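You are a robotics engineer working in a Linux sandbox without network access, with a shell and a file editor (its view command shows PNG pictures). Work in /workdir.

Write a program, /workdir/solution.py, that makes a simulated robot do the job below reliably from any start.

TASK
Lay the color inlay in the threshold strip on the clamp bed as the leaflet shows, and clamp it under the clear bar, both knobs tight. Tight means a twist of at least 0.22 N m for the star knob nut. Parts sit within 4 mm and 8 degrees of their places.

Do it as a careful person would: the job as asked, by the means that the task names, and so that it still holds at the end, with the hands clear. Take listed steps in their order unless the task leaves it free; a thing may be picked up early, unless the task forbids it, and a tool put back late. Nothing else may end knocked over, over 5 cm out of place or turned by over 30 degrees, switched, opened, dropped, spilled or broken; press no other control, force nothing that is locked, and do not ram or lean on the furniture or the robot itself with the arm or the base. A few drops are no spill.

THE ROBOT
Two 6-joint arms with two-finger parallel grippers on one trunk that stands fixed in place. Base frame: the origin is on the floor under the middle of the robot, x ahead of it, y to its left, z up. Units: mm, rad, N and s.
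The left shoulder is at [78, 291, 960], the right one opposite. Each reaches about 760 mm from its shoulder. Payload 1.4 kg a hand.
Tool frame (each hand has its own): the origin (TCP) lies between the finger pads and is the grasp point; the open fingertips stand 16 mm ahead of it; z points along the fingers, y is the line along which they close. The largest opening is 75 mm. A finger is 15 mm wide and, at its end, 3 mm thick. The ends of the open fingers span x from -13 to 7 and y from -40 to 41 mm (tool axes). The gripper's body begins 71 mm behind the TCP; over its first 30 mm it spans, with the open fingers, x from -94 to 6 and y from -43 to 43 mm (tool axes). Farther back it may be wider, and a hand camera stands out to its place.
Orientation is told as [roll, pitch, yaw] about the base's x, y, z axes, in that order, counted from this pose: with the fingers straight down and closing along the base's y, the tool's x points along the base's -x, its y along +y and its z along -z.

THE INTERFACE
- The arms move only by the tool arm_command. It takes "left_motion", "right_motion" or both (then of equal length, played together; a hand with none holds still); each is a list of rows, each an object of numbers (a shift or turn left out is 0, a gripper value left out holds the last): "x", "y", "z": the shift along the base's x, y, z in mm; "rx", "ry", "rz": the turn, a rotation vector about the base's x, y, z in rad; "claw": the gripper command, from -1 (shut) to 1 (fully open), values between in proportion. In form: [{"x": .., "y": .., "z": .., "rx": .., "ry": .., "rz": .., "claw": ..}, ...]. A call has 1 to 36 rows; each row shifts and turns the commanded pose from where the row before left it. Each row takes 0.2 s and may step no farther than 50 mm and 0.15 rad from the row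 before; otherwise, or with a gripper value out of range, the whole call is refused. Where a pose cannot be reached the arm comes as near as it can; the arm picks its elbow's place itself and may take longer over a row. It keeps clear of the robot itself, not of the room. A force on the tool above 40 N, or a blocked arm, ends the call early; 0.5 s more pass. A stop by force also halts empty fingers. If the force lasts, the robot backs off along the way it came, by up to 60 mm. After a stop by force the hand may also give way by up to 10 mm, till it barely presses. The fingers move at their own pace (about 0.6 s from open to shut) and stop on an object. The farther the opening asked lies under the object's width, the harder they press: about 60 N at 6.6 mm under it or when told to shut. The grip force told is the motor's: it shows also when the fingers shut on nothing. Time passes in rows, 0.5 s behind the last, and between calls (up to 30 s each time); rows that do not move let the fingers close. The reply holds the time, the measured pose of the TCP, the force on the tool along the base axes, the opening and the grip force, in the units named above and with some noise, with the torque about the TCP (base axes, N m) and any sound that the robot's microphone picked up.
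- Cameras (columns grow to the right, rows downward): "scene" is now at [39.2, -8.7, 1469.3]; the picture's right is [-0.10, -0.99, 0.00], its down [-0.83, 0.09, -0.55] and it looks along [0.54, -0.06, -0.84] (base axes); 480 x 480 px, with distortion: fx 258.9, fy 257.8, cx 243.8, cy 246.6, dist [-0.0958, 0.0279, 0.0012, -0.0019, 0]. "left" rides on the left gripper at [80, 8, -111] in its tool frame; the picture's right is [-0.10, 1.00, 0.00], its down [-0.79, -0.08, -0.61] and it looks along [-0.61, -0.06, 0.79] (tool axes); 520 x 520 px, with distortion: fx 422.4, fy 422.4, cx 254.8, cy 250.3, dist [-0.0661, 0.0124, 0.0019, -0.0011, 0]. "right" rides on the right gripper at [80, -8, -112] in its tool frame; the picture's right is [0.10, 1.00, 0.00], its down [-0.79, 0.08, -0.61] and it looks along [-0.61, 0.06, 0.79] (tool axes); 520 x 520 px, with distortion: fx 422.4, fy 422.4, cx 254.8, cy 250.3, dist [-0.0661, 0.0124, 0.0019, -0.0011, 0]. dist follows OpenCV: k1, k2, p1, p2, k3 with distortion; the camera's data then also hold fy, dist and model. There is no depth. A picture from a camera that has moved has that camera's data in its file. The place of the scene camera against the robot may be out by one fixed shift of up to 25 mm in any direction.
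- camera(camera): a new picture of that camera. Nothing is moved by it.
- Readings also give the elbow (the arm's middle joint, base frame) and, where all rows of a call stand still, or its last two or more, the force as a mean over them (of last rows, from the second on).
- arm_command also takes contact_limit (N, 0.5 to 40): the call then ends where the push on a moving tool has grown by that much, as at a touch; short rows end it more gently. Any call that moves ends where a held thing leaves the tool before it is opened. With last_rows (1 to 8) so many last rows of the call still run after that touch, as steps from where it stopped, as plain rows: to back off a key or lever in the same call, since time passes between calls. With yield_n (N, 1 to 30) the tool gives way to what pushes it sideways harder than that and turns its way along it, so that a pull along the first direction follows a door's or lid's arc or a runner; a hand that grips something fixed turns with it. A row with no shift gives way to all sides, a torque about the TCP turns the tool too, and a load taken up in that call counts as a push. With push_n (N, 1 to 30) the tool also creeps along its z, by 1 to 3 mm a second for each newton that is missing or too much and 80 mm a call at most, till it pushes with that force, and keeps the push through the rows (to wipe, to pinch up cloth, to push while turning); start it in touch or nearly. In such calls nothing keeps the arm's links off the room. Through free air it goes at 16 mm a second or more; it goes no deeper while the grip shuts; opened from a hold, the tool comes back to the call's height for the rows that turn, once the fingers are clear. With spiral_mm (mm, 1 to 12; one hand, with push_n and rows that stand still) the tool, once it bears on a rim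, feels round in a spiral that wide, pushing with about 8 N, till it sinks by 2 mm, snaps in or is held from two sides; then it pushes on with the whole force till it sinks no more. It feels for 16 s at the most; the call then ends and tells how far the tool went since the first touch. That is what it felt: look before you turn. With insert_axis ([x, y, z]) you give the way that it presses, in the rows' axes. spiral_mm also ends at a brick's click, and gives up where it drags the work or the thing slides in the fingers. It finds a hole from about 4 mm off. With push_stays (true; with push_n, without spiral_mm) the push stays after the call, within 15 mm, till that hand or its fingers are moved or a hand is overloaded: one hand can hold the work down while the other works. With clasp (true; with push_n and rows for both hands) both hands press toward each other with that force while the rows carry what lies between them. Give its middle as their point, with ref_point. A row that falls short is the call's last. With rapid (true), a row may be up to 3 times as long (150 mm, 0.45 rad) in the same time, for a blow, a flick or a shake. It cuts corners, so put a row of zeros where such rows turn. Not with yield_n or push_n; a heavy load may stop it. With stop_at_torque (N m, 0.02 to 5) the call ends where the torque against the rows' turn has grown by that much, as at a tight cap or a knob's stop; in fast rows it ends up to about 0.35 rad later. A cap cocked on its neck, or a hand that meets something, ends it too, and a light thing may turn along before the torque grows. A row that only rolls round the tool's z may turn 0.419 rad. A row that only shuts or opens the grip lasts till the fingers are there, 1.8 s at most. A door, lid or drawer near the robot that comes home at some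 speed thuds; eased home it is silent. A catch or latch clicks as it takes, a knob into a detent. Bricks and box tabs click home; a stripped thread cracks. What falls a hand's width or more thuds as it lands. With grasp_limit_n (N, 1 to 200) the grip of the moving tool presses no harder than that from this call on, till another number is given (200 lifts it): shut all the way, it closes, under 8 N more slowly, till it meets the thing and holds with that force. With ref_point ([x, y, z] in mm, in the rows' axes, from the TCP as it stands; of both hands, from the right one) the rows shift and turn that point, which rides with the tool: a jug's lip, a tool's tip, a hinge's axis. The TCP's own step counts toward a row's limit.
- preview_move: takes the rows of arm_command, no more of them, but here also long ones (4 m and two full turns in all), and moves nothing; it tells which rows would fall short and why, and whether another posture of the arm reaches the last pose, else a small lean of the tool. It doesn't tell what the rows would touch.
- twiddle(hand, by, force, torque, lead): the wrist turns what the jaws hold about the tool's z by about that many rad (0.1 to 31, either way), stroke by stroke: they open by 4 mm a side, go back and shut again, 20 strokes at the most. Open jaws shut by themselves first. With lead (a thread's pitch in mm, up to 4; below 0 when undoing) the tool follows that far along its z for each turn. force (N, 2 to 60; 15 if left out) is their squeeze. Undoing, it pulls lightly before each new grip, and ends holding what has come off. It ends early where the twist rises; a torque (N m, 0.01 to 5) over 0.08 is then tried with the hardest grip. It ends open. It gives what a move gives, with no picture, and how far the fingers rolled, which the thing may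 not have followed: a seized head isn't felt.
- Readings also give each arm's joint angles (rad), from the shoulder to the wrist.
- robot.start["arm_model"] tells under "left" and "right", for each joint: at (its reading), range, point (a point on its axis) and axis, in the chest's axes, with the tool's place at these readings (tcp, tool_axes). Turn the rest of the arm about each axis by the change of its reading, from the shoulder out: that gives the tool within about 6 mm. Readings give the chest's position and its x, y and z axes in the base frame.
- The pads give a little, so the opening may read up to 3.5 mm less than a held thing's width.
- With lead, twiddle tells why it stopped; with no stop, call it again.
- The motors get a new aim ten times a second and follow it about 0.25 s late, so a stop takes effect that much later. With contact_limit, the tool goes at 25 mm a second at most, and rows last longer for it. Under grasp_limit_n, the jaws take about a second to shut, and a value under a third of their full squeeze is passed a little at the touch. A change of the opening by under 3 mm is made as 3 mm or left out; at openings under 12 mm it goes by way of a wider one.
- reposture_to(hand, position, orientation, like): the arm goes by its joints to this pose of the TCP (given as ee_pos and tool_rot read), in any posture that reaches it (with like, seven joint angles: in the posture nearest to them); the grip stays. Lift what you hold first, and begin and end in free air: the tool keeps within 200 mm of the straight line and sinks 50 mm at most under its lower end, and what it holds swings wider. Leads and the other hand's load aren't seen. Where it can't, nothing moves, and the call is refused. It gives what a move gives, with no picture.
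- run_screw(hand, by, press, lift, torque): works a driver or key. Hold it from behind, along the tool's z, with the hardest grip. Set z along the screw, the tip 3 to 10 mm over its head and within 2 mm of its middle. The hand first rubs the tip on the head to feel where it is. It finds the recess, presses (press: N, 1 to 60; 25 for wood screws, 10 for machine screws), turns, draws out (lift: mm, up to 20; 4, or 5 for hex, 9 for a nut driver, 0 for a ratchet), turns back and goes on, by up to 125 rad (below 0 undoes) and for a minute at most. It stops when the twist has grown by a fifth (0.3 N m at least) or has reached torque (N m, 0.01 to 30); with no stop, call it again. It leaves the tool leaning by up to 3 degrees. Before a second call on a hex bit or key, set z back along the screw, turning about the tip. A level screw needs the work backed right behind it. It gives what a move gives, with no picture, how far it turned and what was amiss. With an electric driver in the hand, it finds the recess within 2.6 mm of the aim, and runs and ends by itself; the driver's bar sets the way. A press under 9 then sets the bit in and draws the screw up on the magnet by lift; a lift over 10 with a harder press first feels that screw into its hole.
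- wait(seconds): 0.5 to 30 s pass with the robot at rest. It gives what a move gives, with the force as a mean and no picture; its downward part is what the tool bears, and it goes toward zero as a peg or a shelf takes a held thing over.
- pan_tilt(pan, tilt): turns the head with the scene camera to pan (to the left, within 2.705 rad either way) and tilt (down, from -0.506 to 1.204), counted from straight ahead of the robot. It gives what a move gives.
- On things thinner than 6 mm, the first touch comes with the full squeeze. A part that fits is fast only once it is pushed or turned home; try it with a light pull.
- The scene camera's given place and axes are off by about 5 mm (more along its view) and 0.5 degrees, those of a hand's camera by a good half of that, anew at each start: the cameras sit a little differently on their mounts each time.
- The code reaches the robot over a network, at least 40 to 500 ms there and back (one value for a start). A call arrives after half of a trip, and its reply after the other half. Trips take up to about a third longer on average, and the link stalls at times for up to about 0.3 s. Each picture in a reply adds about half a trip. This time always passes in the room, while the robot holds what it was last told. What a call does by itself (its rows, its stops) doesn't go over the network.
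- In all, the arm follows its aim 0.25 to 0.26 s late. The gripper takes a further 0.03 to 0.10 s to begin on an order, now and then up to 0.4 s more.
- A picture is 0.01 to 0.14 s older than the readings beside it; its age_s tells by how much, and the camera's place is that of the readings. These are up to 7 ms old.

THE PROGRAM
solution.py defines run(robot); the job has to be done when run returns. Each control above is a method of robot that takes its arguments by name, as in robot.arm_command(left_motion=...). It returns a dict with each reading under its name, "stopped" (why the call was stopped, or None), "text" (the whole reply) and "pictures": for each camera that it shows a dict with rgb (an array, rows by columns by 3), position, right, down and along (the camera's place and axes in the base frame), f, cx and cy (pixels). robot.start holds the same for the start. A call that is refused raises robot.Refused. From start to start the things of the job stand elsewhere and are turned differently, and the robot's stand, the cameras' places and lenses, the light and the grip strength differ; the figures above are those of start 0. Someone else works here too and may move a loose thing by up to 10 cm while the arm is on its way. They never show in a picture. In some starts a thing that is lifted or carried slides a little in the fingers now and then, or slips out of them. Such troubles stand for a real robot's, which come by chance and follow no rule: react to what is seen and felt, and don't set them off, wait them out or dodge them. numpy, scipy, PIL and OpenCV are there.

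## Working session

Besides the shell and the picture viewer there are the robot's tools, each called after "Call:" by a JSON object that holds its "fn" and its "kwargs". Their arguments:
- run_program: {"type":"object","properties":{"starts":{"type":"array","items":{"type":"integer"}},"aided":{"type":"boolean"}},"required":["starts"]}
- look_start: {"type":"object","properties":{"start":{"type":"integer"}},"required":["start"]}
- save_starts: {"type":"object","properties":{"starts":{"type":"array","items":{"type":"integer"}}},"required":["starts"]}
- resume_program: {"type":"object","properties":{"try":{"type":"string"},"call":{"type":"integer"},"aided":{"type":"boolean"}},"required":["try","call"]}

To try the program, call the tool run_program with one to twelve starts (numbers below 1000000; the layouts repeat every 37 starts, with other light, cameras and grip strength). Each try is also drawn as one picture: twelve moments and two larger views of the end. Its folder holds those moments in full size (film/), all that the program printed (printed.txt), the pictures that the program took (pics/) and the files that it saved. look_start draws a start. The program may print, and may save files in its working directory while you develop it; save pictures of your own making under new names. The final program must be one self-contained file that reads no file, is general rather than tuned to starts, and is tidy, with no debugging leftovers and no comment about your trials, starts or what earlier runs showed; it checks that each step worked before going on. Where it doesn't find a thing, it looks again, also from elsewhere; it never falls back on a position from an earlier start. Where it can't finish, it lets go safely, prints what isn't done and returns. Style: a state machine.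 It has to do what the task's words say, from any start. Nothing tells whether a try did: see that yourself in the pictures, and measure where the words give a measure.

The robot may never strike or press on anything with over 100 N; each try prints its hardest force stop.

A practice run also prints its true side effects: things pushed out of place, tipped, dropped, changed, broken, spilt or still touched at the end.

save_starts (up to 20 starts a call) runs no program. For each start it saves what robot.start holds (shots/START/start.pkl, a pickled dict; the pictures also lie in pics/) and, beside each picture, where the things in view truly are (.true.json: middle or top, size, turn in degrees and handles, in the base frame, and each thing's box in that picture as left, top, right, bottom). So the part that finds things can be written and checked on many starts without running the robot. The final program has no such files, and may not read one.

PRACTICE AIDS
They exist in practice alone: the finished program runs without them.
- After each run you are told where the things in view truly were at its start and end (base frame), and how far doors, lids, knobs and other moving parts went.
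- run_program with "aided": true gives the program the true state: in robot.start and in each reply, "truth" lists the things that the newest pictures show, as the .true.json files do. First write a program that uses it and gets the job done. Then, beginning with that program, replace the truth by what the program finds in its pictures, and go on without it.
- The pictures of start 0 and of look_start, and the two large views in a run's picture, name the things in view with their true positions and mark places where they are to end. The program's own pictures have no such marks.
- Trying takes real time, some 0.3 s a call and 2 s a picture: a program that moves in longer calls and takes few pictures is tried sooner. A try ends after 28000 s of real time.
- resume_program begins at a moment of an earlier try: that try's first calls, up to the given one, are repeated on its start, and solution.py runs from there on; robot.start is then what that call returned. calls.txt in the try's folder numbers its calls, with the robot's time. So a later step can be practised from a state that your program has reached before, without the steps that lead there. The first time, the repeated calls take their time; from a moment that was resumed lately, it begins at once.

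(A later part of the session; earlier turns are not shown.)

```bash
cd /workdir && cat src/30_view.py src/40_things.py src/50_fit.py
```

```text
# ----------------------------------------------------------------- pictures

TINT = np.array([-0.837, -0.546, 0.0])


def hues(colour):
    """Red and blue against green, and the brightness of green, all as logarithms."""
    logs = np.log(colour + 4)
    return np.stack([logs[..., 0] - logs[..., 1], logs[..., 2] - logs[..., 1], logs[..., 1]], axis=-1)


class View:
    """One picture, with the pose of its camera and the pixels that the hand leaves free."""

    def __init__(self, picture, T=None):
        self.image = picture["rgb"].astype(np.float32)
        self.size = self.image.shape[1::-1]
        self.focal = np.array([picture["f"], picture.get("fy", picture["f"])], float)
        self.centre = np.array([picture["cx"], picture["cy"]], float)
        self.dist = np.array(picture.get("dist", np.zeros(5)), float)
        u, _, vt = np.linalg.svd(np.array([picture["right"], picture["down"], picture["along"]], float).T)
        self.told = pose(picture["position"], u @ vt)
        self.T = self.told if T is None else T
        self.free = np.ones(self.image.shape[:2], np.uint8)
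        self.wood, self.untinted, self.glare = None, 0.0, 255.0

    def tint(self, colours):
        """The green that the clear bar adds to both wood and table; where red is overexposed, it is feigned."""
        return (hues(colours) @ TINT - self.untinted) * (colours[..., 0] < self.glare)

    def pixels(self, local):
        """Pixels of points in the camera's frame; those out of sight land far outside."""
        depth = np.maximum(local[..., 2], 1e-3)
        x, y = np.clip(local[..., 0] / depth, -1.6, 1.6), np.clip(local[..., 1] / depth, -1.6, 1.6)
        k1, k2, p1, p2, k3 = self.dist
        r2 = x * x + y * y
        k = 1 + r2 * (k1 + r2 * (k2 + r2 * k3))
        bent = [x * k + 2 * p1 * x * y + p2 * (r2 + 2 * x * x), y * k + p1 * (r2 + 2 * y * y) + 2 * p2 * x * y]
        return np.stack(bent, axis=-1) * self.focal + self.centre

    def project(self, points):
        return self.pixels(apply(inverse(self.T), points))

    def rays(self, pixels):
        """Sight lines in the camera's frame, scaled to a depth of one."""
        K = np.array([[self.focal[0], 0, self.centre[0]], [0, self.focal[1], self.centre[1]], [0, 0, 1]])
        flat = cv2.undistortPoints(np.array(pixels, float).reshape(-1, 1, 2), K, self.dist).reshape(-1, 2)
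        return np.c_[flat, np.ones(len(flat))]

    def on_level(self, pixels, z):
        d = self.rays(pixels) @ self.T[:3, :3].T
        return self.T[:3, 3] + d * ((z - self.T[2, 3]) / np.minimum(d[:, 2], -1e-3))[:, None]

    def is_free(self, pixels, border=4):
        u, v = np.moveaxis(np.rint(pixels).astype(int), -1, 0)
        inside = (u >= border) & (v >= border) & (u < self.size[0] - border) & (v < self.size[1] - border)
        return inside & (self.free[v * inside, u * inside] > 0)

    def sample(self, pixels, image=None):
        at = np.asarray(pixels, np.float32)
        image = self.image if image is None else image
        return cv2.remap(image, at[..., 0], at[..., 1], cv2.INTER_LINEAR, borderMode=cv2.BORDER_REPLICATE)


def edge_points(solid, eye, creases=False, grazing=0.0):
    """The outline of a solid as seen from eye: points, tangents and outward directions.

    A face that is turned to the eye by less than grazing mirrors what is round it, and counts as hidden.
    """
    sight = unit(solid.points - eye)
    least, most = np.sort([-(face * sight).sum(1) for face in (solid.face_a, solid.face_b)], axis=0)
    keep = (most > grazing) & ((least <= grazing) | creases & (least > 0.15))
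    out = unit(np.cross(solid.tangents, sight))
    out *= np.where((out * (solid.face_a + solid.face_b)).sum(1) < 0, -1, 1)[:, None]
    points = solid.points + solid.fillet * out
    return points[keep], solid.tangents[keep], out[keep]


def find_edges(view, T, points, tangents, out, reach, likeness=None, gap=2.5):
    """Searches across each model edge point for the picture's edge.

    Returns the points that were in sight, the lines found (in the camera's frame, scaled so that
    line . point / depth is a distance in pixels) and the strength of each edge.
    """
    M = inverse(view.T) @ T
    at = view.pixels(apply(M, points))
    along = unit(view.pixels(apply(M, points + 0.2 * tangents)) - at)
    across = along[:, ::-1] * [1, -1]
    across *= np.where((across * (view.pixels(apply(M, points + 0.2 * out)) - at)).sum(1) < 0, -1, 1)[:, None]
    seen = view.is_free(at) & (apply(M, points)[:, 2] > 20)
    if not seen.any():
        return np.zeros((0, 3)), np.zeros((0, 3)), np.zeros(0)
    points, at, along, across = points[seen], at[seen], along[seen], across[seen]
    pad = int(2 * gap)
    steps = np.arange(-int(2 * reach) - pad, int(2 * reach) + pad + 1) / 2
    probes = at[:, None] + steps[:, None] * across[:, None]
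    profile = sum(view.sample(probes + k * along[:, None]) for k in (-1.5, -0.5, 0.5, 1.5)) / 4
    n = len(steps)
    slope = np.linalg.norm(profile[:, pad + 2:n - pad + 2] - profile[:, pad - 2:n - pad - 2], axis=2)
    score = np.minimum(slope, 40 + 0.15 * slope) * view.is_free(probes[:, pad:-pad], 2)
    if likeness is not None:
        score = score * likeness(profile[:, :-2 * pad], profile[:, 2 * pad:])
    score[:, 1:-1] *= (slope[:, 1:-1] >= slope[:, :-2]) & (slope[:, 1:-1] >= slope[:, 2:])
    steps = steps[pad:-pad]
    best = 1 + np.argmax((score * np.exp(-0.5 * (steps / reach) ** 2))[:, 1:-1], axis=1)
    rows = np.arange(len(best))
    before, peak, after = (slope[rows, best + k] for k in (-1, 0, 1))
    fine = np.clip(0.25 * (before - after) / np.minimum(before - 2 * peak + after, -1e-6), -0.25, 0.25)
    found = at + (steps[best] + fine)[:, None] * across
    lines = np.cross(view.rays(found), view.rays(found + along))
    lines *= view.focal[0] / np.linalg.norm(lines[:, :2], axis=1, keepdims=True)
    return points, lines, score[rows, best]


def edge_errors(M, points, lines):
    """Pixel distances of model points from their lines, and the derivatives by nudged(M, x)."""
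    arm = points @ M[:3, :3].T
    local = arm + M[:3, 3]
    errors = (lines * local).sum(1) / local[:, 2]
    slope = (lines - errors[:, None] * UP) / local[:, 2:]
    return errors, np.c_[slope, np.cross(arm, slope)]




# ----------------------------------------------------------------- the things of the job
# The bench frame has the base's axes, and its origin on the board under the middle of the bed.
# Each thing's own frame has its length along x and its origin in the middle of its underside.

BOARD_HEIGHT, TABLE = 752.0, -12.0
BED_TOP, STUD_TOP, STUD_PLACE, STUD_RADIUS = 20.0, 60.3, 152.3, 4.0
STRIP_SIZE, GROOVE_SIZE = (264.0, 56.0, 12.0), (241.4, 30.6, 3.0)
GROOVE_FLOOR = STRIP_SIZE[2] - GROOVE_SIZE[2]
BAR_SIZE = (336.0, 34.0, 12.0)
PIECE_WIDTH, PIECE_HEIGHT, JOINT = 29.6, 12.1, 0.2
KNOB_HEIGHT, HUB_HEIGHT, HUB_RADIUS, LOBE_RADIUS, PITCH = 23.0, 11.3, 9.7, 19.4, 1.25
ACROSS = pose(R=rot_z(-math.pi / 2))
HALF_TURN = pose(R=rot_z(math.pi))

BED = Solid(box(92.5, 340.8, 3.4, BED_TOP - 1.8), 4.0, fillet=1.8)
BOARD = Solid(np.add(box(310.0, 800.0, TABLE, 0.0), (-20, 0, 0)), 6.0)
PINS = [Solid(lathe([(4, BED_TOP), (4, BED_TOP + 4.5), (2, BED_TOP + 7.8)], centre), 1.5)
        for centre in [(0, 136.9), (0, -136.9), *itertools.product((-32.7, 32.7), (-95.2, 95.2))]]
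STUDS = [Solid(lathe([(STUD_RADIUS, BED_TOP), (STUD_RADIUS, STUD_TOP - 1.5), (3, STUD_TOP)], (0, y)), 2.0)
         for y in (STUD_PLACE, -STUD_PLACE)]

# The leaflet's pattern, in the order of laying: for the left half of the groove, each piece's
# middle and the ends of its far and near sides. The right half is the same, turned half round.
PATTERN = [
    ("black", -105, (-15, 15), (-15, 3)),
    ("pink", -84, (-6, 18), (-18, 6)),
    ("green", -60, (-6, 6), (-18, 18)),
    ("brown", -36, (-18, 18), (-6, 6)),
    ("blue", -12, (-6, 18), (-18, 6)),
]

# Hues of level faces against the board's wood, and what is added on a side, over wood or table.
HUES = {
    "wood": (0, 0, -0.1), "shaded wood": (0.04, -0.12, -0.9), "table": (-0.15, 0.23, -0.15),
    "orange": (0.55, -0.4, -0.5), "white": (-0.13, 0.22, 0.3), "black": (-0.11, 0.21, -0.8),
    "pink": (0.1, 0.19, 0.0), "green": (-0.27, -0.12, -0.12), "brown": (0.2, -0.02, -0.45),
    "blue": (-0.36, 0.46, -0.26),
}
SHADES = np.array([(0.15, -0.2, -0.85), (0.02, -0.03, -0.85)])
HUE_WEIGHTS = np.array([1.0, 1.0, 0.3])


Jaw = collections.namedtuple("Jaw", "axis centre half_height shifts skews fit_to_lay")


class Kind:
    """The shape and colour of a loose part, the ways in which it can lie and the ways to grip it."""

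    def __init__(self, name, colour, solids, downs, period, jaws, force):
        self.name, self.colour, self.solids, self.period = name, colour, solids, period
        self.jaws, self.force = jaws, force
        self.corners = np.vstack([solid.corners for solid in solids])
        self.height = self.corners[:, 2].max()
        self.radius = np.linalg.norm(self.corners[:, :2], axis=1).max()
        self.long, self.middle = self.radius > 50, self.height / 2 * UP
        self.rim = np.vstack([self.corners, *(solid.points for solid in solids)])
        self.surface = np.vstack([self.corners[::1 + len(self.corners) // 20], self.rim[len(self.corners)::3]])
        self.edged = solids
        turns = np.cross(downs, -UP) + (1e-9, 0, 0)
        self.rests = rot_exp(unit(turns) * np.arccos(unit(downs) @ -UP)[:, None])
        ups = self.rests[:, 2]
        self.crowns = self.middle + 0.9 * ups * (ups @ (self.corners - self.middle).T).max(axis=1, keepdims=True)

    def likeness(self, colours, wood):
        """From 0 to 1, how well the colours suit some face of this kind."""
        off, misfits = (hues(colours) - wood - HUES[self.colour]) * HUE_WEIGHTS, []
        for shade in SHADES * HUE_WEIGHTS:
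            depth = np.clip(off @ shade / (shade @ shade), -0.2, 1.3)
            misfits.append(((off - depth[..., None] * shade) ** 2).sum(-1))
        return np.exp(-(np.minimum(*misfits) / 0.17 ** 2) ** 2)


class Piece(Kind):
    def __init__(self, colour, middle, far, near):
        half, level = PIECE_WIDTH / 2, PIECE_HEIGHT / 2
        outline = np.array([(far[0], half), (far[1], half), (near[1], -half), (near[0], -half)], float)
        outline[:, 0] += JOINT * np.array([1, -1, -1, 1])
        sides = unit((np.roll(outline, -1, axis=0) - outline) @ [(0, 1, 0), (-1, 0, 0)])
        period = math.pi if far[0] == -near[1] else math.tau
        centre = np.r_[max(far[0], near[0]) + min(far[1], near[1]), 0, 2 * level] / 2
        jaws = [Jaw(sides[0], centre, level, (-2.5, 0, 2.5), (0, 12, -12, 22, -22), True),
                Jaw(UP, centre, 12, (0,), (0, 15, -15, 30, -30), False)]
        # Slanted sides would squeeze out of a grip, unless one pad lies flat and the other on the corner opposite.
        for k in (1,) if period == math.pi else (1, 3):
            depths = (outline[k] - outline) @ sides[k, :2]
            across = np.r_[outline[depths.argmax()], 0] + depths.max() / 2 * sides[k]
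            jaws.append(Jaw(sides[k], 0.8 * across * (period > math.pi) + level * UP, level, (0,), (0, 12, -12), False))
        same_turned_over = far[0] == -far[1] and near[0] == -near[1]
        solid = Solid(prism(outline, 0, PIECE_HEIGHT), 3.0)
        super().__init__(colour + " piece", colour, [solid], [-UP, *[UP] * (not same_turned_over), *sides], period, jaws, 14)
        outward = (GROOVE_SIZE[0] - 240) / 2 + 2 * JOINT * (middle + 120) / 24
        seat = pose((middle - outward, 0, GROOVE_FLOOR))
        self.seats = [seat, HALF_TURN @ seat]
        self.slant = (far[0] - near[0]) / (2 * half)


class Knob(Kind):
    def __init__(self):
        turns = degrees(-20, 20, 8)
        lobe = (LOBE_RADIUS - 1.9 + 1.9 * np.cos(6 * turns))[:, None] * np.stack([np.cos(turns), np.sin(turns)], axis=1)
        pair = np.array(prism([*lobe, *-lobe], HUB_HEIGHT, KNOB_HEIGHT - 1.1))
        star = [Solid(pair @ rot_z(turn), 4.0, beyond=16.3) for turn in degrees(0, 120, 60)]
        hub = Solid(lathe([(HUB_RADIUS, 0), (HUB_RADIUS, KNOB_HEIGHT)], sides=12), 30.0)
        jaws = [Jaw(rot_z(turn)[:, 0], (HUB_HEIGHT + 2) * UP, 6, (0,), (0, 12, -12), True) for turn in degrees(30, 150, 60)]
        downs = [-UP, UP, (0, 1, 0), (0, 0.88, -0.47)]
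        super().__init__("knob", "black", [*star, hub], downs, math.pi / 3, jaws, 20)
        self.edged = star


class Slab(Kind):
    def __init__(self, name, colour, size, skews):
        jaws = [Jaw(np.eye(3)[1], size[2] / 2 * UP, size[2] / 2, np.arange(-120, 121, 20), skews, True)]
        super().__init__(name, colour, [Solid(box(*size[:2], 0, size[2]), 3.0)], [-UP], math.pi, jaws, 60)
        self.size = size


class Strip(Slab):
    def __init__(self):
        super().__init__("strip", "white", STRIP_SIZE, (0, 8, -8))
        (length, width, height), (long, wide, _) = STRIP_SIZE, GROOVE_SIZE
        rims = [np.add(box(length, (width - wide) / 2, 0, height), (0, k * (width + wide) / 4, 0)) for k in (1, -1)]
        rims += [np.add(box((length - long) / 2, width, 0, height), (k * (length + long) / 4, 0, 0)) for k in (1, -1)]
        self.edged = [self.solids[0], Solid(box(long, wide, GROOVE_FLOOR, height), 3.1).hollowed()]
        self.solids = [Solid(corners, 1e3) for corners in (box(length, width, 0, GROOVE_FLOOR), *rims)]


class Thing:
    """A loose part, with its pose on the bench where that is known.

    A laid piece has a seat in the strip's frame, and was last seen short of that by a gap.
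    """

    def __init__(self, kind):
        self.kind, self.T, self.last_place, self.laid = kind, None, None, False
        self.seat, self.gap = np.eye(4), 0.0

    def forget(self):
        if self.T is not None:
            self.last_place = self.middle
        self.T, self.laid = None, False

    @property
    def middle(self):
        return apply(self.T, self.kind.middle)


PIECES = [Piece(*row) for row in PATTERN]
KNOB, STRIP, BAR = Knob(), Strip(), Slab("bar", None, BAR_SIZE, range(-30, 31, 6))

# One finger, with y counted outward from its pad.
FINGER_OUTER = np.array([[5.64, 3.22, 13.17], [5.84, 7.55, -11.96], [6.13, 24.87, -53.99]])
FINGER_INNER = np.array([[-7.49, -0.52, 12.38], [-51.3, 2.24, -35.8]])
FINGER_TIP = np.array([[4.22, 0.21, 16.97], [4.92, 2.03, 18.02]])
FINGER_LENGTH, FINGER_EDGE, HEEL = 17.0, 6.0, (-93.0, 0.0, -54.0)


def both_fingers(points, opening):
    points = np.asarray(points, float) + (0, opening / 2, 0)
    return points, points * (1, -1, 1)


# ----------------------------------------------------------------- fitting shapes to pictures

Fit = collections.namedtuple("Fit", "T information share count")


def spread(*sigmas):
    return np.diag(np.array(sigmas, float) ** 2)


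def in_axes(R, doubt):
    return np.kron(np.eye(2), R) @ doubt @ np.kron(np.eye(2), R.T)


def narrowing(reach):
    return [*np.geomspace(reach, 2, 1 + int(math.log2(reach))), 2]


def fit_edges(views, T, outline, doubt, reaches, centre=None):
    """Moves a shape from pose T until its outline lies on the edges in the pictures.

    outline(view, eye, reach) yields (points, tangents, outward directions, likeness) in the shape's
    frame. doubt is the covariance of the pose about centre. The share of the fit is the part of
    the outline in sight that found its edge.
    """
    centre, prior = T if centre is None else centre, np.linalg.inv(doubt)
    information, share, count = np.zeros((6, 6)), 0.0, 0
    for reach in reaches:
        matches, expected = [], 0
        for view in views:
            eye = apply(inverse(T), view.T[:3, 3])
            for points, tangents, out, likeness in outline(view, eye, reach):
                points, lines, strength = find_edges(view, T, points, tangents, out, reach, likeness)
                expected += len(points)
                matches.append((view.T, points[strength > 6], lines[strength > 6]))
        if sum(len(points) for _, points, _ in matches) < 6:
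            return Fit(T, np.zeros((6, 6)), 0.0, 0)
        for _ in range(4):
            errors, slopes = [], []
            for camera, points, lines in matches:
                e, J = edge_errors(inverse(camera) @ T, points, lines)
                errors.append(e)
                slopes.append(J @ np.kron(np.eye(2), camera[:3, :3].T))
            e, J = np.concatenate(errors), np.vstack(slopes)
            w = 1 / (1 + (e / max(0.6, reach / 3)) ** 2) / max(1.8, reach / 3) ** 2
            information = J.T @ (J * w[:, None])
            T = nudged(T, -np.linalg.solve(information + prior, J.T @ (w * e) + prior @ offset(T, centre)))
        count = int((abs(e) < 1.2).sum())
        share = count / expected
    return Fit(T, information, share, count)


DIRECTIONS = np.stack([np.cos(degrees(0, 345, 15)), np.sin(degrees(0, 345, 15))])


def extent(points):
    """How far a cloud of picture points reaches in each direction."""
    return (points @ DIRECTIONS).max(axis=-2)


class Blob:
    """A patch of one colour, by its extent on the camera's undistorted picture plane."""

    def __init__(self, view, mask):
        contour = max(cv2.findContours(mask, cv2.RETR_EXTERNAL, cv2.CHAIN_APPROX_NONE)[0], key=len)
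        self.view, self.mask, self.area = view, mask, int(mask.sum())
        rim = contour[:, 0].astype(float)
        reach = view.rays(rim)[:, :2] @ DIRECTIONS * view.focal[0]
        self.extent = reach.max(axis=0) + 0.4
        self.whole = view.is_free(rim[reach.argmax(axis=0)] + 3 * DIRECTIONS.T, 1)
        self.middle = np.argwhere(mask).mean(axis=0)[::-1]

    def errors(self, corners, T):
        """By how many pixels the shape at T oversteps the patch; where that is cut off, only falling short counts."""
        local = apply(inverse(self.view.T) @ T, corners)
        over = extent(local[..., :2] / np.maximum(local[..., 2:], 10)) * self.view.focal[0] - self.extent
        return np.where(self.whole, over, np.minimum(over, 0))

    def fit(self, corners, T, doubt):
        root = np.linalg.cholesky(doubt)

        def residuals(z):
            return np.r_[self.errors(corners, nudged(T, root @ z)) / 1.5, z]

        best = least_squares(residuals, np.zeros(6), loss="soft_l1", max_nfev=25)
        return nudged(T, root @ best.x), best.cost


def blobs(view, mask, smallest):
    mask = cv2.morphologyEx(mask.astype(np.uint8) & view.free, cv2.MORPH_OPEN, np.ones((3, 3), np.uint8))
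    count, labels, stats, _ = cv2.connectedComponentsWithStats(mask, connectivity=4)
    found = [Blob(view, (labels == k).astype(np.uint8)) for k in range(1, count) if stats[k, 4] >= smallest]
    return sorted(found, key=lambda blob: -blob.area)


def finger_outline(opening):
    shares = np.linspace(0.15, 0.85, 12)
    edges = [(*FINGER_OUTER[:2], (0, 1, 0), shares), (*FINGER_OUTER[1:], (0, 1, 0), shares),
             (*FINGER_INNER, (0, -1, 0), shares), (*FINGER_TIP, (0, 0, 1), (0.4, 0.6))]
    points = np.vstack([between(a, b, s) for a, b, _, s in edges])
    tangents = np.vstack([np.tile(unit(b - a), (len(s), 1)) for a, b, _, s in edges])
    out = np.vstack([np.tile(o, (len(s), 1)) for _, _, o, s in edges])

    def darker_inside(inside, outside):
        return np.clip((outside.sum(-1) - inside.sum(-1)) / 150, 0, 1) * (inside.max(-1) < 110)

    parts = [np.vstack(both_fingers(a, w)) for a, w in ((points, opening), (tangents, 0), (out, 0))]
    return lambda view, eye, reach: [(*parts, darker_inside)]


def find_mount(arm, picture):
    """Where the camera sits on the hand, from where it sees the open fingers."""
    view = View(picture, np.eye(4))
    doubt = spread(3, 3, 3, 0.002, 0.002, 0.002)
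    fit = fit_edges([view], inverse(arm.told_mount), finger_outline(arm.opening), doubt, (22, 14, 8, 4, 3))
    return inverse(fit.T), fit.share


def hide_fingers(view, arm):
    covered = np.zeros_like(view.free)
    finger = np.vstack([FINGER_TIP, FINGER_OUTER, [(6, 32, -70), (-60, 2, -60)], FINGER_INNER[::-1]])
    for corners in both_fingers(finger, arm.opening):
        cv2.fillPoly(covered, [np.int32(view.pixels(apply(inverse(arm.mount), corners)))], 1)
    covered[372:] = 1
    view.free = 1 - cv2.dilate(covered, np.ones((9, 9), np.uint8))
```

```bash
cd /workdir && cat src/55_find.py
```

```text
# ----------------------------------------------------------------- finding loose parts

BOARD_LOW, BOARD_HIGH = np.array([-175.0, -400.0]), np.array([135.0, 400.0])
ROOM_LOW, ROOM_HIGH = np.array([-225.0, -540.0]), np.array([245.0, 540.0])
BARE_WOOD = np.array([(x, y, 0) for x in range(-170, 131, 10) for y in range(-395, 396, 10) if abs(x) > 65 or abs(y) > 190])
TURNS = degrees(0, 337.5, 22.5)
SHIFTS = np.array([(u, v) for u in range(-14, 15) for v in range(-14, 15) if (u + v) % 2 == 0 and math.hypot(u, v) < 14.5])
MAP_CELL = 3.0


def off_board(points):
    """How far points lie outside the board's outline, below zero inside."""
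    return np.maximum(BOARD_LOW - points[..., :2], points[..., :2] - BOARD_HIGH).max(axis=-1)


def nearest_edge(point):
    """The way out over the edge of the board that is nearest to the point."""
    k = np.argmax(np.r_[BOARD_LOW - point[:2], point[:2] - BOARD_HIGH])
    return np.eye(3)[k % 2] * (1 if k > 1 else -1)


def unrest(kind, T):
    """By how many mm a pose fails to be one of rest on the board, on the table or leaning from one to the other."""
    cloud = apply(T, kind.rim)
    outside, z = off_board(cloud), cloud[..., 2]
    to_board = np.where(z < 0, np.maximum(outside, z), np.hypot(np.maximum(outside, 0), z)).min(axis=-1)
    to_table = z.min(axis=-1) - TABLE
    level = (T[..., None, 2, :3] * kind.rests[:, 2]).sum(-1).max(axis=-1) > 0.9995
    overhang = np.maximum(off_board(T[..., :3, 3] + T[..., :3, :3] @ kind.middle), 0)
    lying = np.minimum(np.hypot(to_board, overhang), np.hypot(to_table, np.minimum(to_board, 0)))
    return np.where(level, lying, np.hypot(to_board, to_table))


def lyings(kind, point, rests, yaws, tips):
    """Poses in which the kind might rest with its middle over the point."""
    outside = off_board(point)
    near = kind.radius + 12
    ways = [(0, 0.0)] * int(outside < near) + [(0, TABLE)] * int(outside > -near)
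    ways += [(tip, TABLE) for tip in tips if abs(outside) < near]
    rest, yaw, way = grid(rests, yaws, range(len(ways)))
    tip, level = np.array(ways)[way].T
    R = rot_exp(np.outer(tip, np.cross(UP, nearest_edge(point)))) @ rot_z(yaw) @ kind.rests[rest]
    p = point - R @ kind.middle
    p[:, 2] = level - (R[:, 2] @ kind.corners.T).min(axis=1)
    return pose(p, R), rest


class Patch:
    """Part of a picture at about a pixel a mm, with a map of the edges that face each way."""

    HALF = 50

    def __init__(self, view, kind, pixel, covers=()):
        self.view, self.kind, self.pixel, self.covers = view, kind, pixel, covers
        self.ray = unit(view.T[:3, :3] @ view.rays([pixel])[0])
        self.scale = view.focal[0] / np.linalg.norm(view.on_level([pixel], 6)[0] - view.T[:3, 3])
        steps = np.arange(-self.HALF, self.HALF + 1.0)
        at = pixel + self.scale * np.stack(np.meshgrid(steps, steps), axis=-1)
        colours = view.sample(at, cv2.GaussianBlur(view.image, (0, 0), 0.6 * self.scale))
        self.free = view.is_free(at)
        self.like = kind.likeness(colours, view.wood).astype(np.float32)
        down, right = np.gradient(hues(colours) * (2, 2, 1), axis=(0, 1))
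        self.maps = []
        for c, s in zip(np.cos(TURNS), np.sin(TURNS)):
            across, along = (np.linalg.norm(a * right + b * down, axis=-1) for a, b in ((c, s), (-s, c)))
            inside = np.roll(self.like, (round(2.6 * s), round(2.6 * c)), axis=(0, 1))
            edge = across - 0.7 * along
            edge = np.clip(1.35 * edge / np.maximum(cv2.dilate(edge, np.ones((3, 3))), 0.13), 0, 1)
            self.maps.append(np.where(self.free, edge * inside, 0.45))
        self.maps = np.array(self.maps, np.float32)

    def aimed(self, T, rest, shifts):
        """The poses slid level so that their crowns show at the shifts from the patch's centre."""
        crown = apply(T, self.kind.crowns[rest][:, None])[:, 0]
        return shifted(T, self.view.on_level(self.pixel + self.scale * shifts, crown[:, 2]) - crown)

    def scores(self, T, shifts):
        """For each pose and shift: the worth of the outline that is found, and its share of the whole."""
        points, tangents, a, b, lengths = (np.vstack([getattr(solid, name) for solid in self.kind.edged])
                                           for name in ("points", "tangents", "face_a", "face_b", "lengths"))
        sight, up = -self.ray @ T[:, :3, :3], T[:, 2, :3]
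        seen_a, seen_b = sight @ a.T > 0.1, sight @ b.T > 0.1
        at, ahead, out = ((self.view.project(apply(T, p)) - self.pixel) / self.scale
                          for p in (points, points + tangents, points + a + b))
        along = ahead - at
        weight = (seen_a | seen_b) * np.linalg.norm(along, axis=-1) * lengths[:, 0] / 4
        weight *= np.where(np.minimum(up @ a.T, up @ b.T) < -0.7, 0.4, 1)
        weight *= np.where(seen_a & seen_b, np.clip(abs(up @ (a - b).T), 0.3, 1) ** 2, 1)
        if self.covers:
            weight *= unhidden(apply(T, points).reshape(-1, 3), self.view.T[:3, 3], self.covers, 0.0, 3.0).reshape(weight.shape)
        if self.kind is KNOB:
            hub_end = (self.view.project(T[:, None, :3, 3]) - self.pixel) / self.scale
            weight *= (np.linalg.norm(at - hub_end, axis=-1) > HUB_RADIUS + 5) | (sight[:, 2:] > 0)
        across = along[..., ::-1] * (1, -1)
        across *= np.sign((across * (out - at)).sum(-1, keepdims=True))
        turn = np.rint(np.arctan2(across[..., 1], across[..., 0]) / TURNS[1]).astype(int) % len(TURNS)
        size, room = 2 * self.HALF + 1, self.HALF - abs(shifts).max()
        u, v = np.moveaxis(np.clip(np.rint(at), -room, room).astype(int) + self.HALF, -1, 0)
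        cells = ((turn * size + v) * size + u)[..., None] + shifts @ (1, size)
        found = (weight[:, None].astype(np.float32) @ self.maps.ravel()[cells])[:, 0]
        whole = weight.sum(axis=1, keepdims=True)
        return found - 0.45 * whole, found / (whole + 1e-6)


def thing_outline(kind, T=None, covers=()):
    """The outline for fit_edges of a loose part, less what the covers hide of it near pose T."""

    def outline(view, eye, reach):
        def alike(inside, outside):
            return kind.likeness(inside, view.wood)

        def tinted(inside, outside):
            return logistic(60 * (view.tint(inside) - view.tint(outside) - 0.03))

        for solid in kind.edged:
            points, tangents, out = edge_points(solid, eye, kind not in (BAR, KNOB) and reach < 5, 0.25 * (kind in PIECES))
            keep = unhidden(points, eye, [(s, np.eye(4)) for s in kind.solids if s is not solid], 0.0, 1.0)
            keep &= unhidden(points, eye, [(s, inverse(T) @ place) for s, place in covers], 1.5, 3.5)
            yield points[keep], tangents[keep], out[keep], alike if kind.colour else tinted

    return outline


def best_fit(views, kind, starts, doubt, covers, reach):
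    """Fits a thing from each starting pose, searching near and far, and keeps the fit that finds most of its outline."""
    fits = [fit_edges(views, T, thing_outline(kind, T, covers), doubt, reaches)
            for T in starts for reaches in ((3, 2, 2), narrowing(reach))]
    return max(fits, key=lambda fit: fit.count * fit.share)


def unhidden(points, eye, covers, margin, lift):
    """Which points eye can see past the covers, once they are lifted a little toward it."""
    keep = np.ones(len(points), bool)
    lifted = points + lift * unit(eye - points)
    for solid, T in covers:
        back = inverse(T)
        keep &= ~solid.hides(apply(back, eye), apply(back, lifted), margin)
    return keep


def resting_doubt(kind, T, reach=3.0):
    """How far off a resting pose may be: little in height and tilt unless it leans."""
    tips = np.full(2, 0.003)
    if (kind.rests[:, 2] @ T[2, :3]).max() < 0.9995:
        tips = 0.5 / kind.radius + 0.025 * abs(np.cross(UP, nearest_edge(T[:3, 3]))[:2])
    return spread(reach, reach, 0.3 + 10 * tips.max(), *tips, reach / kind.radius)


def match(view, kind, pixel):
    """The best resting pose of a small part near a pixel: its worth, the share of its outline found, the pose."""
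    patch, point = Patch(view, kind, pixel), view.on_level([pixel], 6)[0]
    best = (-math.inf, 0.0, None)
    for rests, yaws in (([0], np.arange(0, kind.period, 0.1)), (range(1, len(kind.rests)), degrees(0, 352.5, 7.5))):
        T, rest = lyings(kind, point, rests, yaws, degrees(14, 46, 4))
        T = patch.aimed(T, rest, np.zeros((len(T), 2)))
        misses = unrest(kind, T)
        likely = misses < max(4.5, misses.min() + 1)
        T, rest = T[likely], rest[likely]
        worth = patch.scores(T, SHIFTS)[0]
        T = patch.aimed(T, rest, SHIFTS[worth.argmax(axis=1)])
        worth = worth.max(axis=1) - np.maximum(unrest(kind, T) - 0.5, 0)
        for _ in range(4):
            k = worth.argmax()
            worth[(T[:, :3, :3] * T[k, :3, :3]).sum(axis=(1, 2)) > 2.9] -= 1.0
            worth[k] = -math.inf
            fitted = fit_edges([view], T[k], thing_outline(kind), resting_doubt(kind, T[k]), (3, 2, 2)).T
            value, share = (float(a[0, 0]) for a in patch.scores(fitted[None], np.zeros((1, 2), int)))
            value -= max(unrest(kind, fitted) - 0.5, 0) + 1.5 * (rest[k] > 0)
            if kind is KNOB and abs(fitted[2, 2]) > 0.7:
                end = view.project(apply(fitted, lathe([(6, KNOB_HEIGHT * (fitted[2, 2] > 0))])))
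                value -= 6 * abs(kind.likeness(view.sample(end[None]), view.wood).mean() - (fitted[2, 2] > 0))
            best = max(best, (value, share, fitted), key=lambda found: found[0])
        if best[1] > 0.8 and off_board(point) < -10:
            break
    return best


class Relief:
    """The heights of the bed, of what is laid on it and of the board round it, on a grid of millimetres."""

    LOW, SIZE = np.array([-130, -250]), (260, 500)

    def __init__(self, bodies):
        self.heights = np.zeros(self.SIZE, np.float32)
        for corners in sorted((apply(T, solid.corners) + solid.fillet * UP for solid, T in bodies), key=lambda c: c[:, 2].max()):
            outline = cv2.convexHull(np.int32(16 * (corners[:, :2] - self.LOW)[:, ::-1]))
            cv2.fillConvexPoly(self.heights, outline, float(corners[:, 2].max()), shift=4)
        self.heights = cv2.erode(self.heights, np.ones((5, 5)))

    def above(self, points):
        cells = np.clip(np.rint(points[..., :2] - self.LOW).astype(int), 0, np.subtract(self.SIZE, 1))
        return points[..., 2] - self.heights[cells[..., 0], cells[..., 1]]

    def landed(self, points, T, eye):
        """The poses moved along the sight from the eye, to where the points first touch."""
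        sight = unit(T[:, :3, 3] - eye)
        T = shifted(T, sight * (75 - T[:, 2:3, 3]) / sight[:, 2:])
        cloud, way = apply(T, points), np.zeros((len(T), 1))
        for _ in range(40):
            way += np.clip(self.above(cloud + (way * sight)[:, None]).min(axis=1, keepdims=True), -0.5, 2.5)
        return shifted(T, way * sight)


def match_perched(view, kind, pixel, relief, covers):
    """Like match, for a small part that lies on the bed or leans on it."""
    patch, eye, fits = Patch(view, kind, pixel, covers), view.T[:3, 3], []
    tips = np.radians([(0, 0, 0), *(tip * np.array(axis) for tip in (-40, -25, -10, 10, 25, 40) for axis in ((1, 0, 0), (0, 1, 0)))])
    for rests in ([0], range(1, len(kind.rests))):
        rest, yaw, tip = grid(rests, degrees(0, 352.5, 7.5), range(len(tips)))
        T = pose(30 * UP, rot_exp(tips[tip]) @ rot_z(yaw) @ kind.rests[rest])
        T = relief.landed(kind.surface, patch.aimed(T, rest, np.zeros((len(T), 2))), eye)
        worth = patch.scores(T, SHIFTS)[0]
        T = relief.landed(kind.surface, patch.aimed(T, rest, SHIFTS[worth.argmax(axis=1)]), eye)
        for k in np.argsort(2 * np.linalg.norm(tips[tip], axis=1) - worth.max(axis=1))[:8]:
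            sight = unit(T[k, :3, 3] - eye)
            doubt = spread(2, 2, 2, 0.06, 0.06, 0.1) + np.pad(9 * np.outer(sight, sight), (0, 3))
            fitted = fit_edges([view], T[k], thing_outline(kind, T[k], covers), doubt, (4, 3, 2, 2)).T
            value, share = (float(a[0, 0]) for a in patch.scores(fitted[None], np.zeros((1, 2), int)))
            afloat = abs(relief.above(apply(fitted, kind.rim)).min())
            fits.append((value - 1.5 * (rest[k] > 0) - max(afloat - 1.5, 0), share, fitted))
        if max(share for _, share, _ in fits) > 0.85:
            break
    return max(fits, key=lambda found: found[0])


def seeds(view):
    """Even patches of the parts' colours, of about a part's size: pairs of colour and middle pixel."""
    smooth = hues(cv2.GaussianBlur(view.image, (0, 0), 1.0)) - view.wood
    names = list(HUES)
    label = np.argmin([(((smooth - HUES[name]) * HUE_WEIGHTS) ** 2).sum(-1) for name in names], axis=0)
    even = np.linalg.norm(np.gradient(smooth[..., 2]), axis=0) < 0.06
    masks = [(piece.colour, (label == names.index(piece.colour)) & even) for piece in PIECES]
    dark = (label == names.index("black")).astype(np.uint8) & view.free
    hollows = np.zeros_like(dark)
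    for contour in cv2.findContours(cv2.morphologyEx(dark, cv2.MORPH_OPEN, np.ones((2, 2), np.uint8)),
                                    cv2.RETR_EXTERNAL, cv2.CHAIN_APPROX_SIMPLE)[0]:
        if len(contour) > 8 and np.ptp(contour, axis=0).max() < 150:
            cv2.fillConvexPoly(hollows, cv2.convexHull(contour), 1)
    found = []
    for colour, mask in masks + [("black", hollows > dark)]:
        mask = cv2.morphologyEx(mask.astype(np.uint8) & view.free, cv2.MORPH_OPEN, np.ones((4, 4), np.uint8))
        _, _, stats, middles = cv2.connectedComponentsWithStats(mask, connectivity=4)
        for (_, _, width, height, area), pixel in zip(stats[1:], middles[1:]):
            point = view.on_level([pixel], 6)[0]
            size = np.linalg.norm(point - view.T[:3, 3]) / view.focal[0]
            inside = np.all(point[:2] > ROOM_LOW) and np.all(point[:2] < ROOM_HIGH)
            if inside and size < 1.25 and area * size ** 2 > 70 and max(width, height) * size < 70:
                found.append((-area, colour, pixel))
    return [(colour, pixel) for _, colour, pixel in sorted(found, key=lambda seed: seed[0])]


def slab_map(views, kind):
    """A map of the bench from above: above zero where the long part's colour shows, below where it does not."""
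    xs, ys = (np.arange(low, high, MAP_CELL) for low, high in zip(ROOM_LOW, ROOM_HIGH))
    cells = np.stack(np.meshgrid(xs, ys, 6.0, indexing="ij"), axis=-1)[:, :, 0]
    votes, weights = 0, 1e-3
    for view in views:
        pixels = view.project(cells)
        colours = view.sample(pixels, cv2.blur(view.image, (3, 3)))
        if kind is BAR:
            shows = abs(view.tint(colours) - 0.135) < 0.09
        else:
            hue = hues(colours) - view.wood
            shows = (np.linalg.norm((hue - HUES["white"])[..., :2], axis=-1) < 0.15) & (hue[..., 2] > 0.06)
            shows &= cells[..., 0] < BOARD_HIGH[0] + 60
        weight = view.is_free(pixels) * (400 / np.linalg.norm(cells - view.T[:3, 3], axis=-1)) ** 4
        votes, weights = votes + weight * (2.0 * shows - 1), weights + weight
    return (votes / weights).astype(np.float32)


def match_slab(views, kind, covers):
    """The resting pose of a long part that shows whole in the pictures taken together, or None."""
    chart, best = slab_map(views, kind), (0.0, None, None)
    sizes = [np.rint(np.add(kind.size[1::-1], rim) / MAP_CELL / 2).astype(int) * 2 + 1 for rim in (-8, 2, 20)]
    for yaw in degrees(0, 177.5, 2.5):
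        kernels = [np.zeros((129, 129), np.float32) for _ in sizes]
        for kernel, size in zip(kernels, sizes):
            corners = cv2.boxPoints(((64, 64), tuple(map(float, size - 1)), -math.degrees(yaw)))
            cv2.fillConvexPoly(kernel, np.int32(16 * corners), 1.0, shift=4)
        ring = kernels[2] - kernels[1]
        score = cv2.filter2D(chart, -1, kernels[0] / kernels[0].sum() - ring / ring.sum(), borderType=cv2.BORDER_CONSTANT)
        if score.max() > best[0]:
            best = (score.max(), yaw, ROOM_LOW + MAP_CELL * np.array(np.unravel_index(score.argmax(), score.shape)))
    log("slab", kind.name, best[0], best[1], best[2])  #dbg
    if best[0] < 0.9:
        return None
    return refit_slab(views, kind, pose([*best[2], 0], rot_z(best[1])), covers, 12, 0.4)


def refit_slab(views, kind, T, covers, reach, least_share):
    """Fits a long part near T in each way that it may rest there; None if it does not show there."""
    best, covers = (least_share, None), [*covers, (BOARD, pose(-2 * UP))]
    for way in range(3):
        fitted = T
        for reaches in (narrowing(reach), (3, 2, 2)):
            poses = lyings(kind, apply(fitted, kind.middle), [0], [heading(fitted)], degrees(3, 45, 0.5))[0]
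            poses = poses[np.where(poses[:, 2, 2] < 0.9995, 2, poses[:, 2, 3] < -1) == way]
            if len(poses) == 0 or unrest(kind, poses).min() > 7:
                break
            fitted = poses[unrest(kind, poses).argmin()]
            fit = fit_edges(views, fitted, thing_outline(kind, fitted, covers), resting_doubt(kind, fitted, 6), reaches)
            fitted = fit.T
        else:
            log("  way", way, fit.share, fit.count, float(unrest(kind, fitted)), fitted[:3, 3], np.degrees(tilt(fitted)))  #dbg
            if fit.count > 22:
                best = max(best, (fit.share - 0.03 * unrest(kind, fitted), fitted), key=lambda found: found[0])
    if best[0] < 0.8 and clearance(T, kind.surface, [(BED_SIDES, np.eye(4))]) < 30:
        doubt = in_axes(T[:3, :3], spread(10, 6, 0.7, 0.1, 0.004, 0.03))
        fits = [best_fit(views, kind, [start], doubt, covers, reach) for start in (T, *propped(kind, T, views[-1]))]
        fit = max(fits, key=lambda fit: fit.count * fit.share * (clearance(fit.T, kind.rim, covers) > -3))
        log("  propped", fit.share, fit.count, fit.T[:3, 3], np.degrees(tilt(fit.T)))  #dbg
        if fit.count > 30:
            best = max(best, (fit.share - 0.15, fit.T), key=lambda found: found[0])
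    return best[1]


def propped(kind, T, view):
    """Poses of a long part that show much like T, with an end or a side up on the bed or on the inlay."""
    pixels = view.project(apply(T, kind.middle + np.outer((1, -1), (kind.size[0] / 2, 0, 0))))
    ways = [(levels, 0) for levels in itertools.product((0, BED_TOP, 2 * BED_TOP), repeat=2) if any(levels)]
    for levels, roll in ways + [((BED_TOP / 2.3,) * 2, roll) for roll in (0.65, -0.65)]:
        a, b = view.on_level(pixels, np.add(levels, kind.middle[2]))
        x, y, z = unit(a - b)
        yield pose((a + b) / 2, rot_z(math.atan2(y, x)) @ rot_y(-math.asin(z)) @ rot_x(roll)) @ pose(-kind.middle)
```

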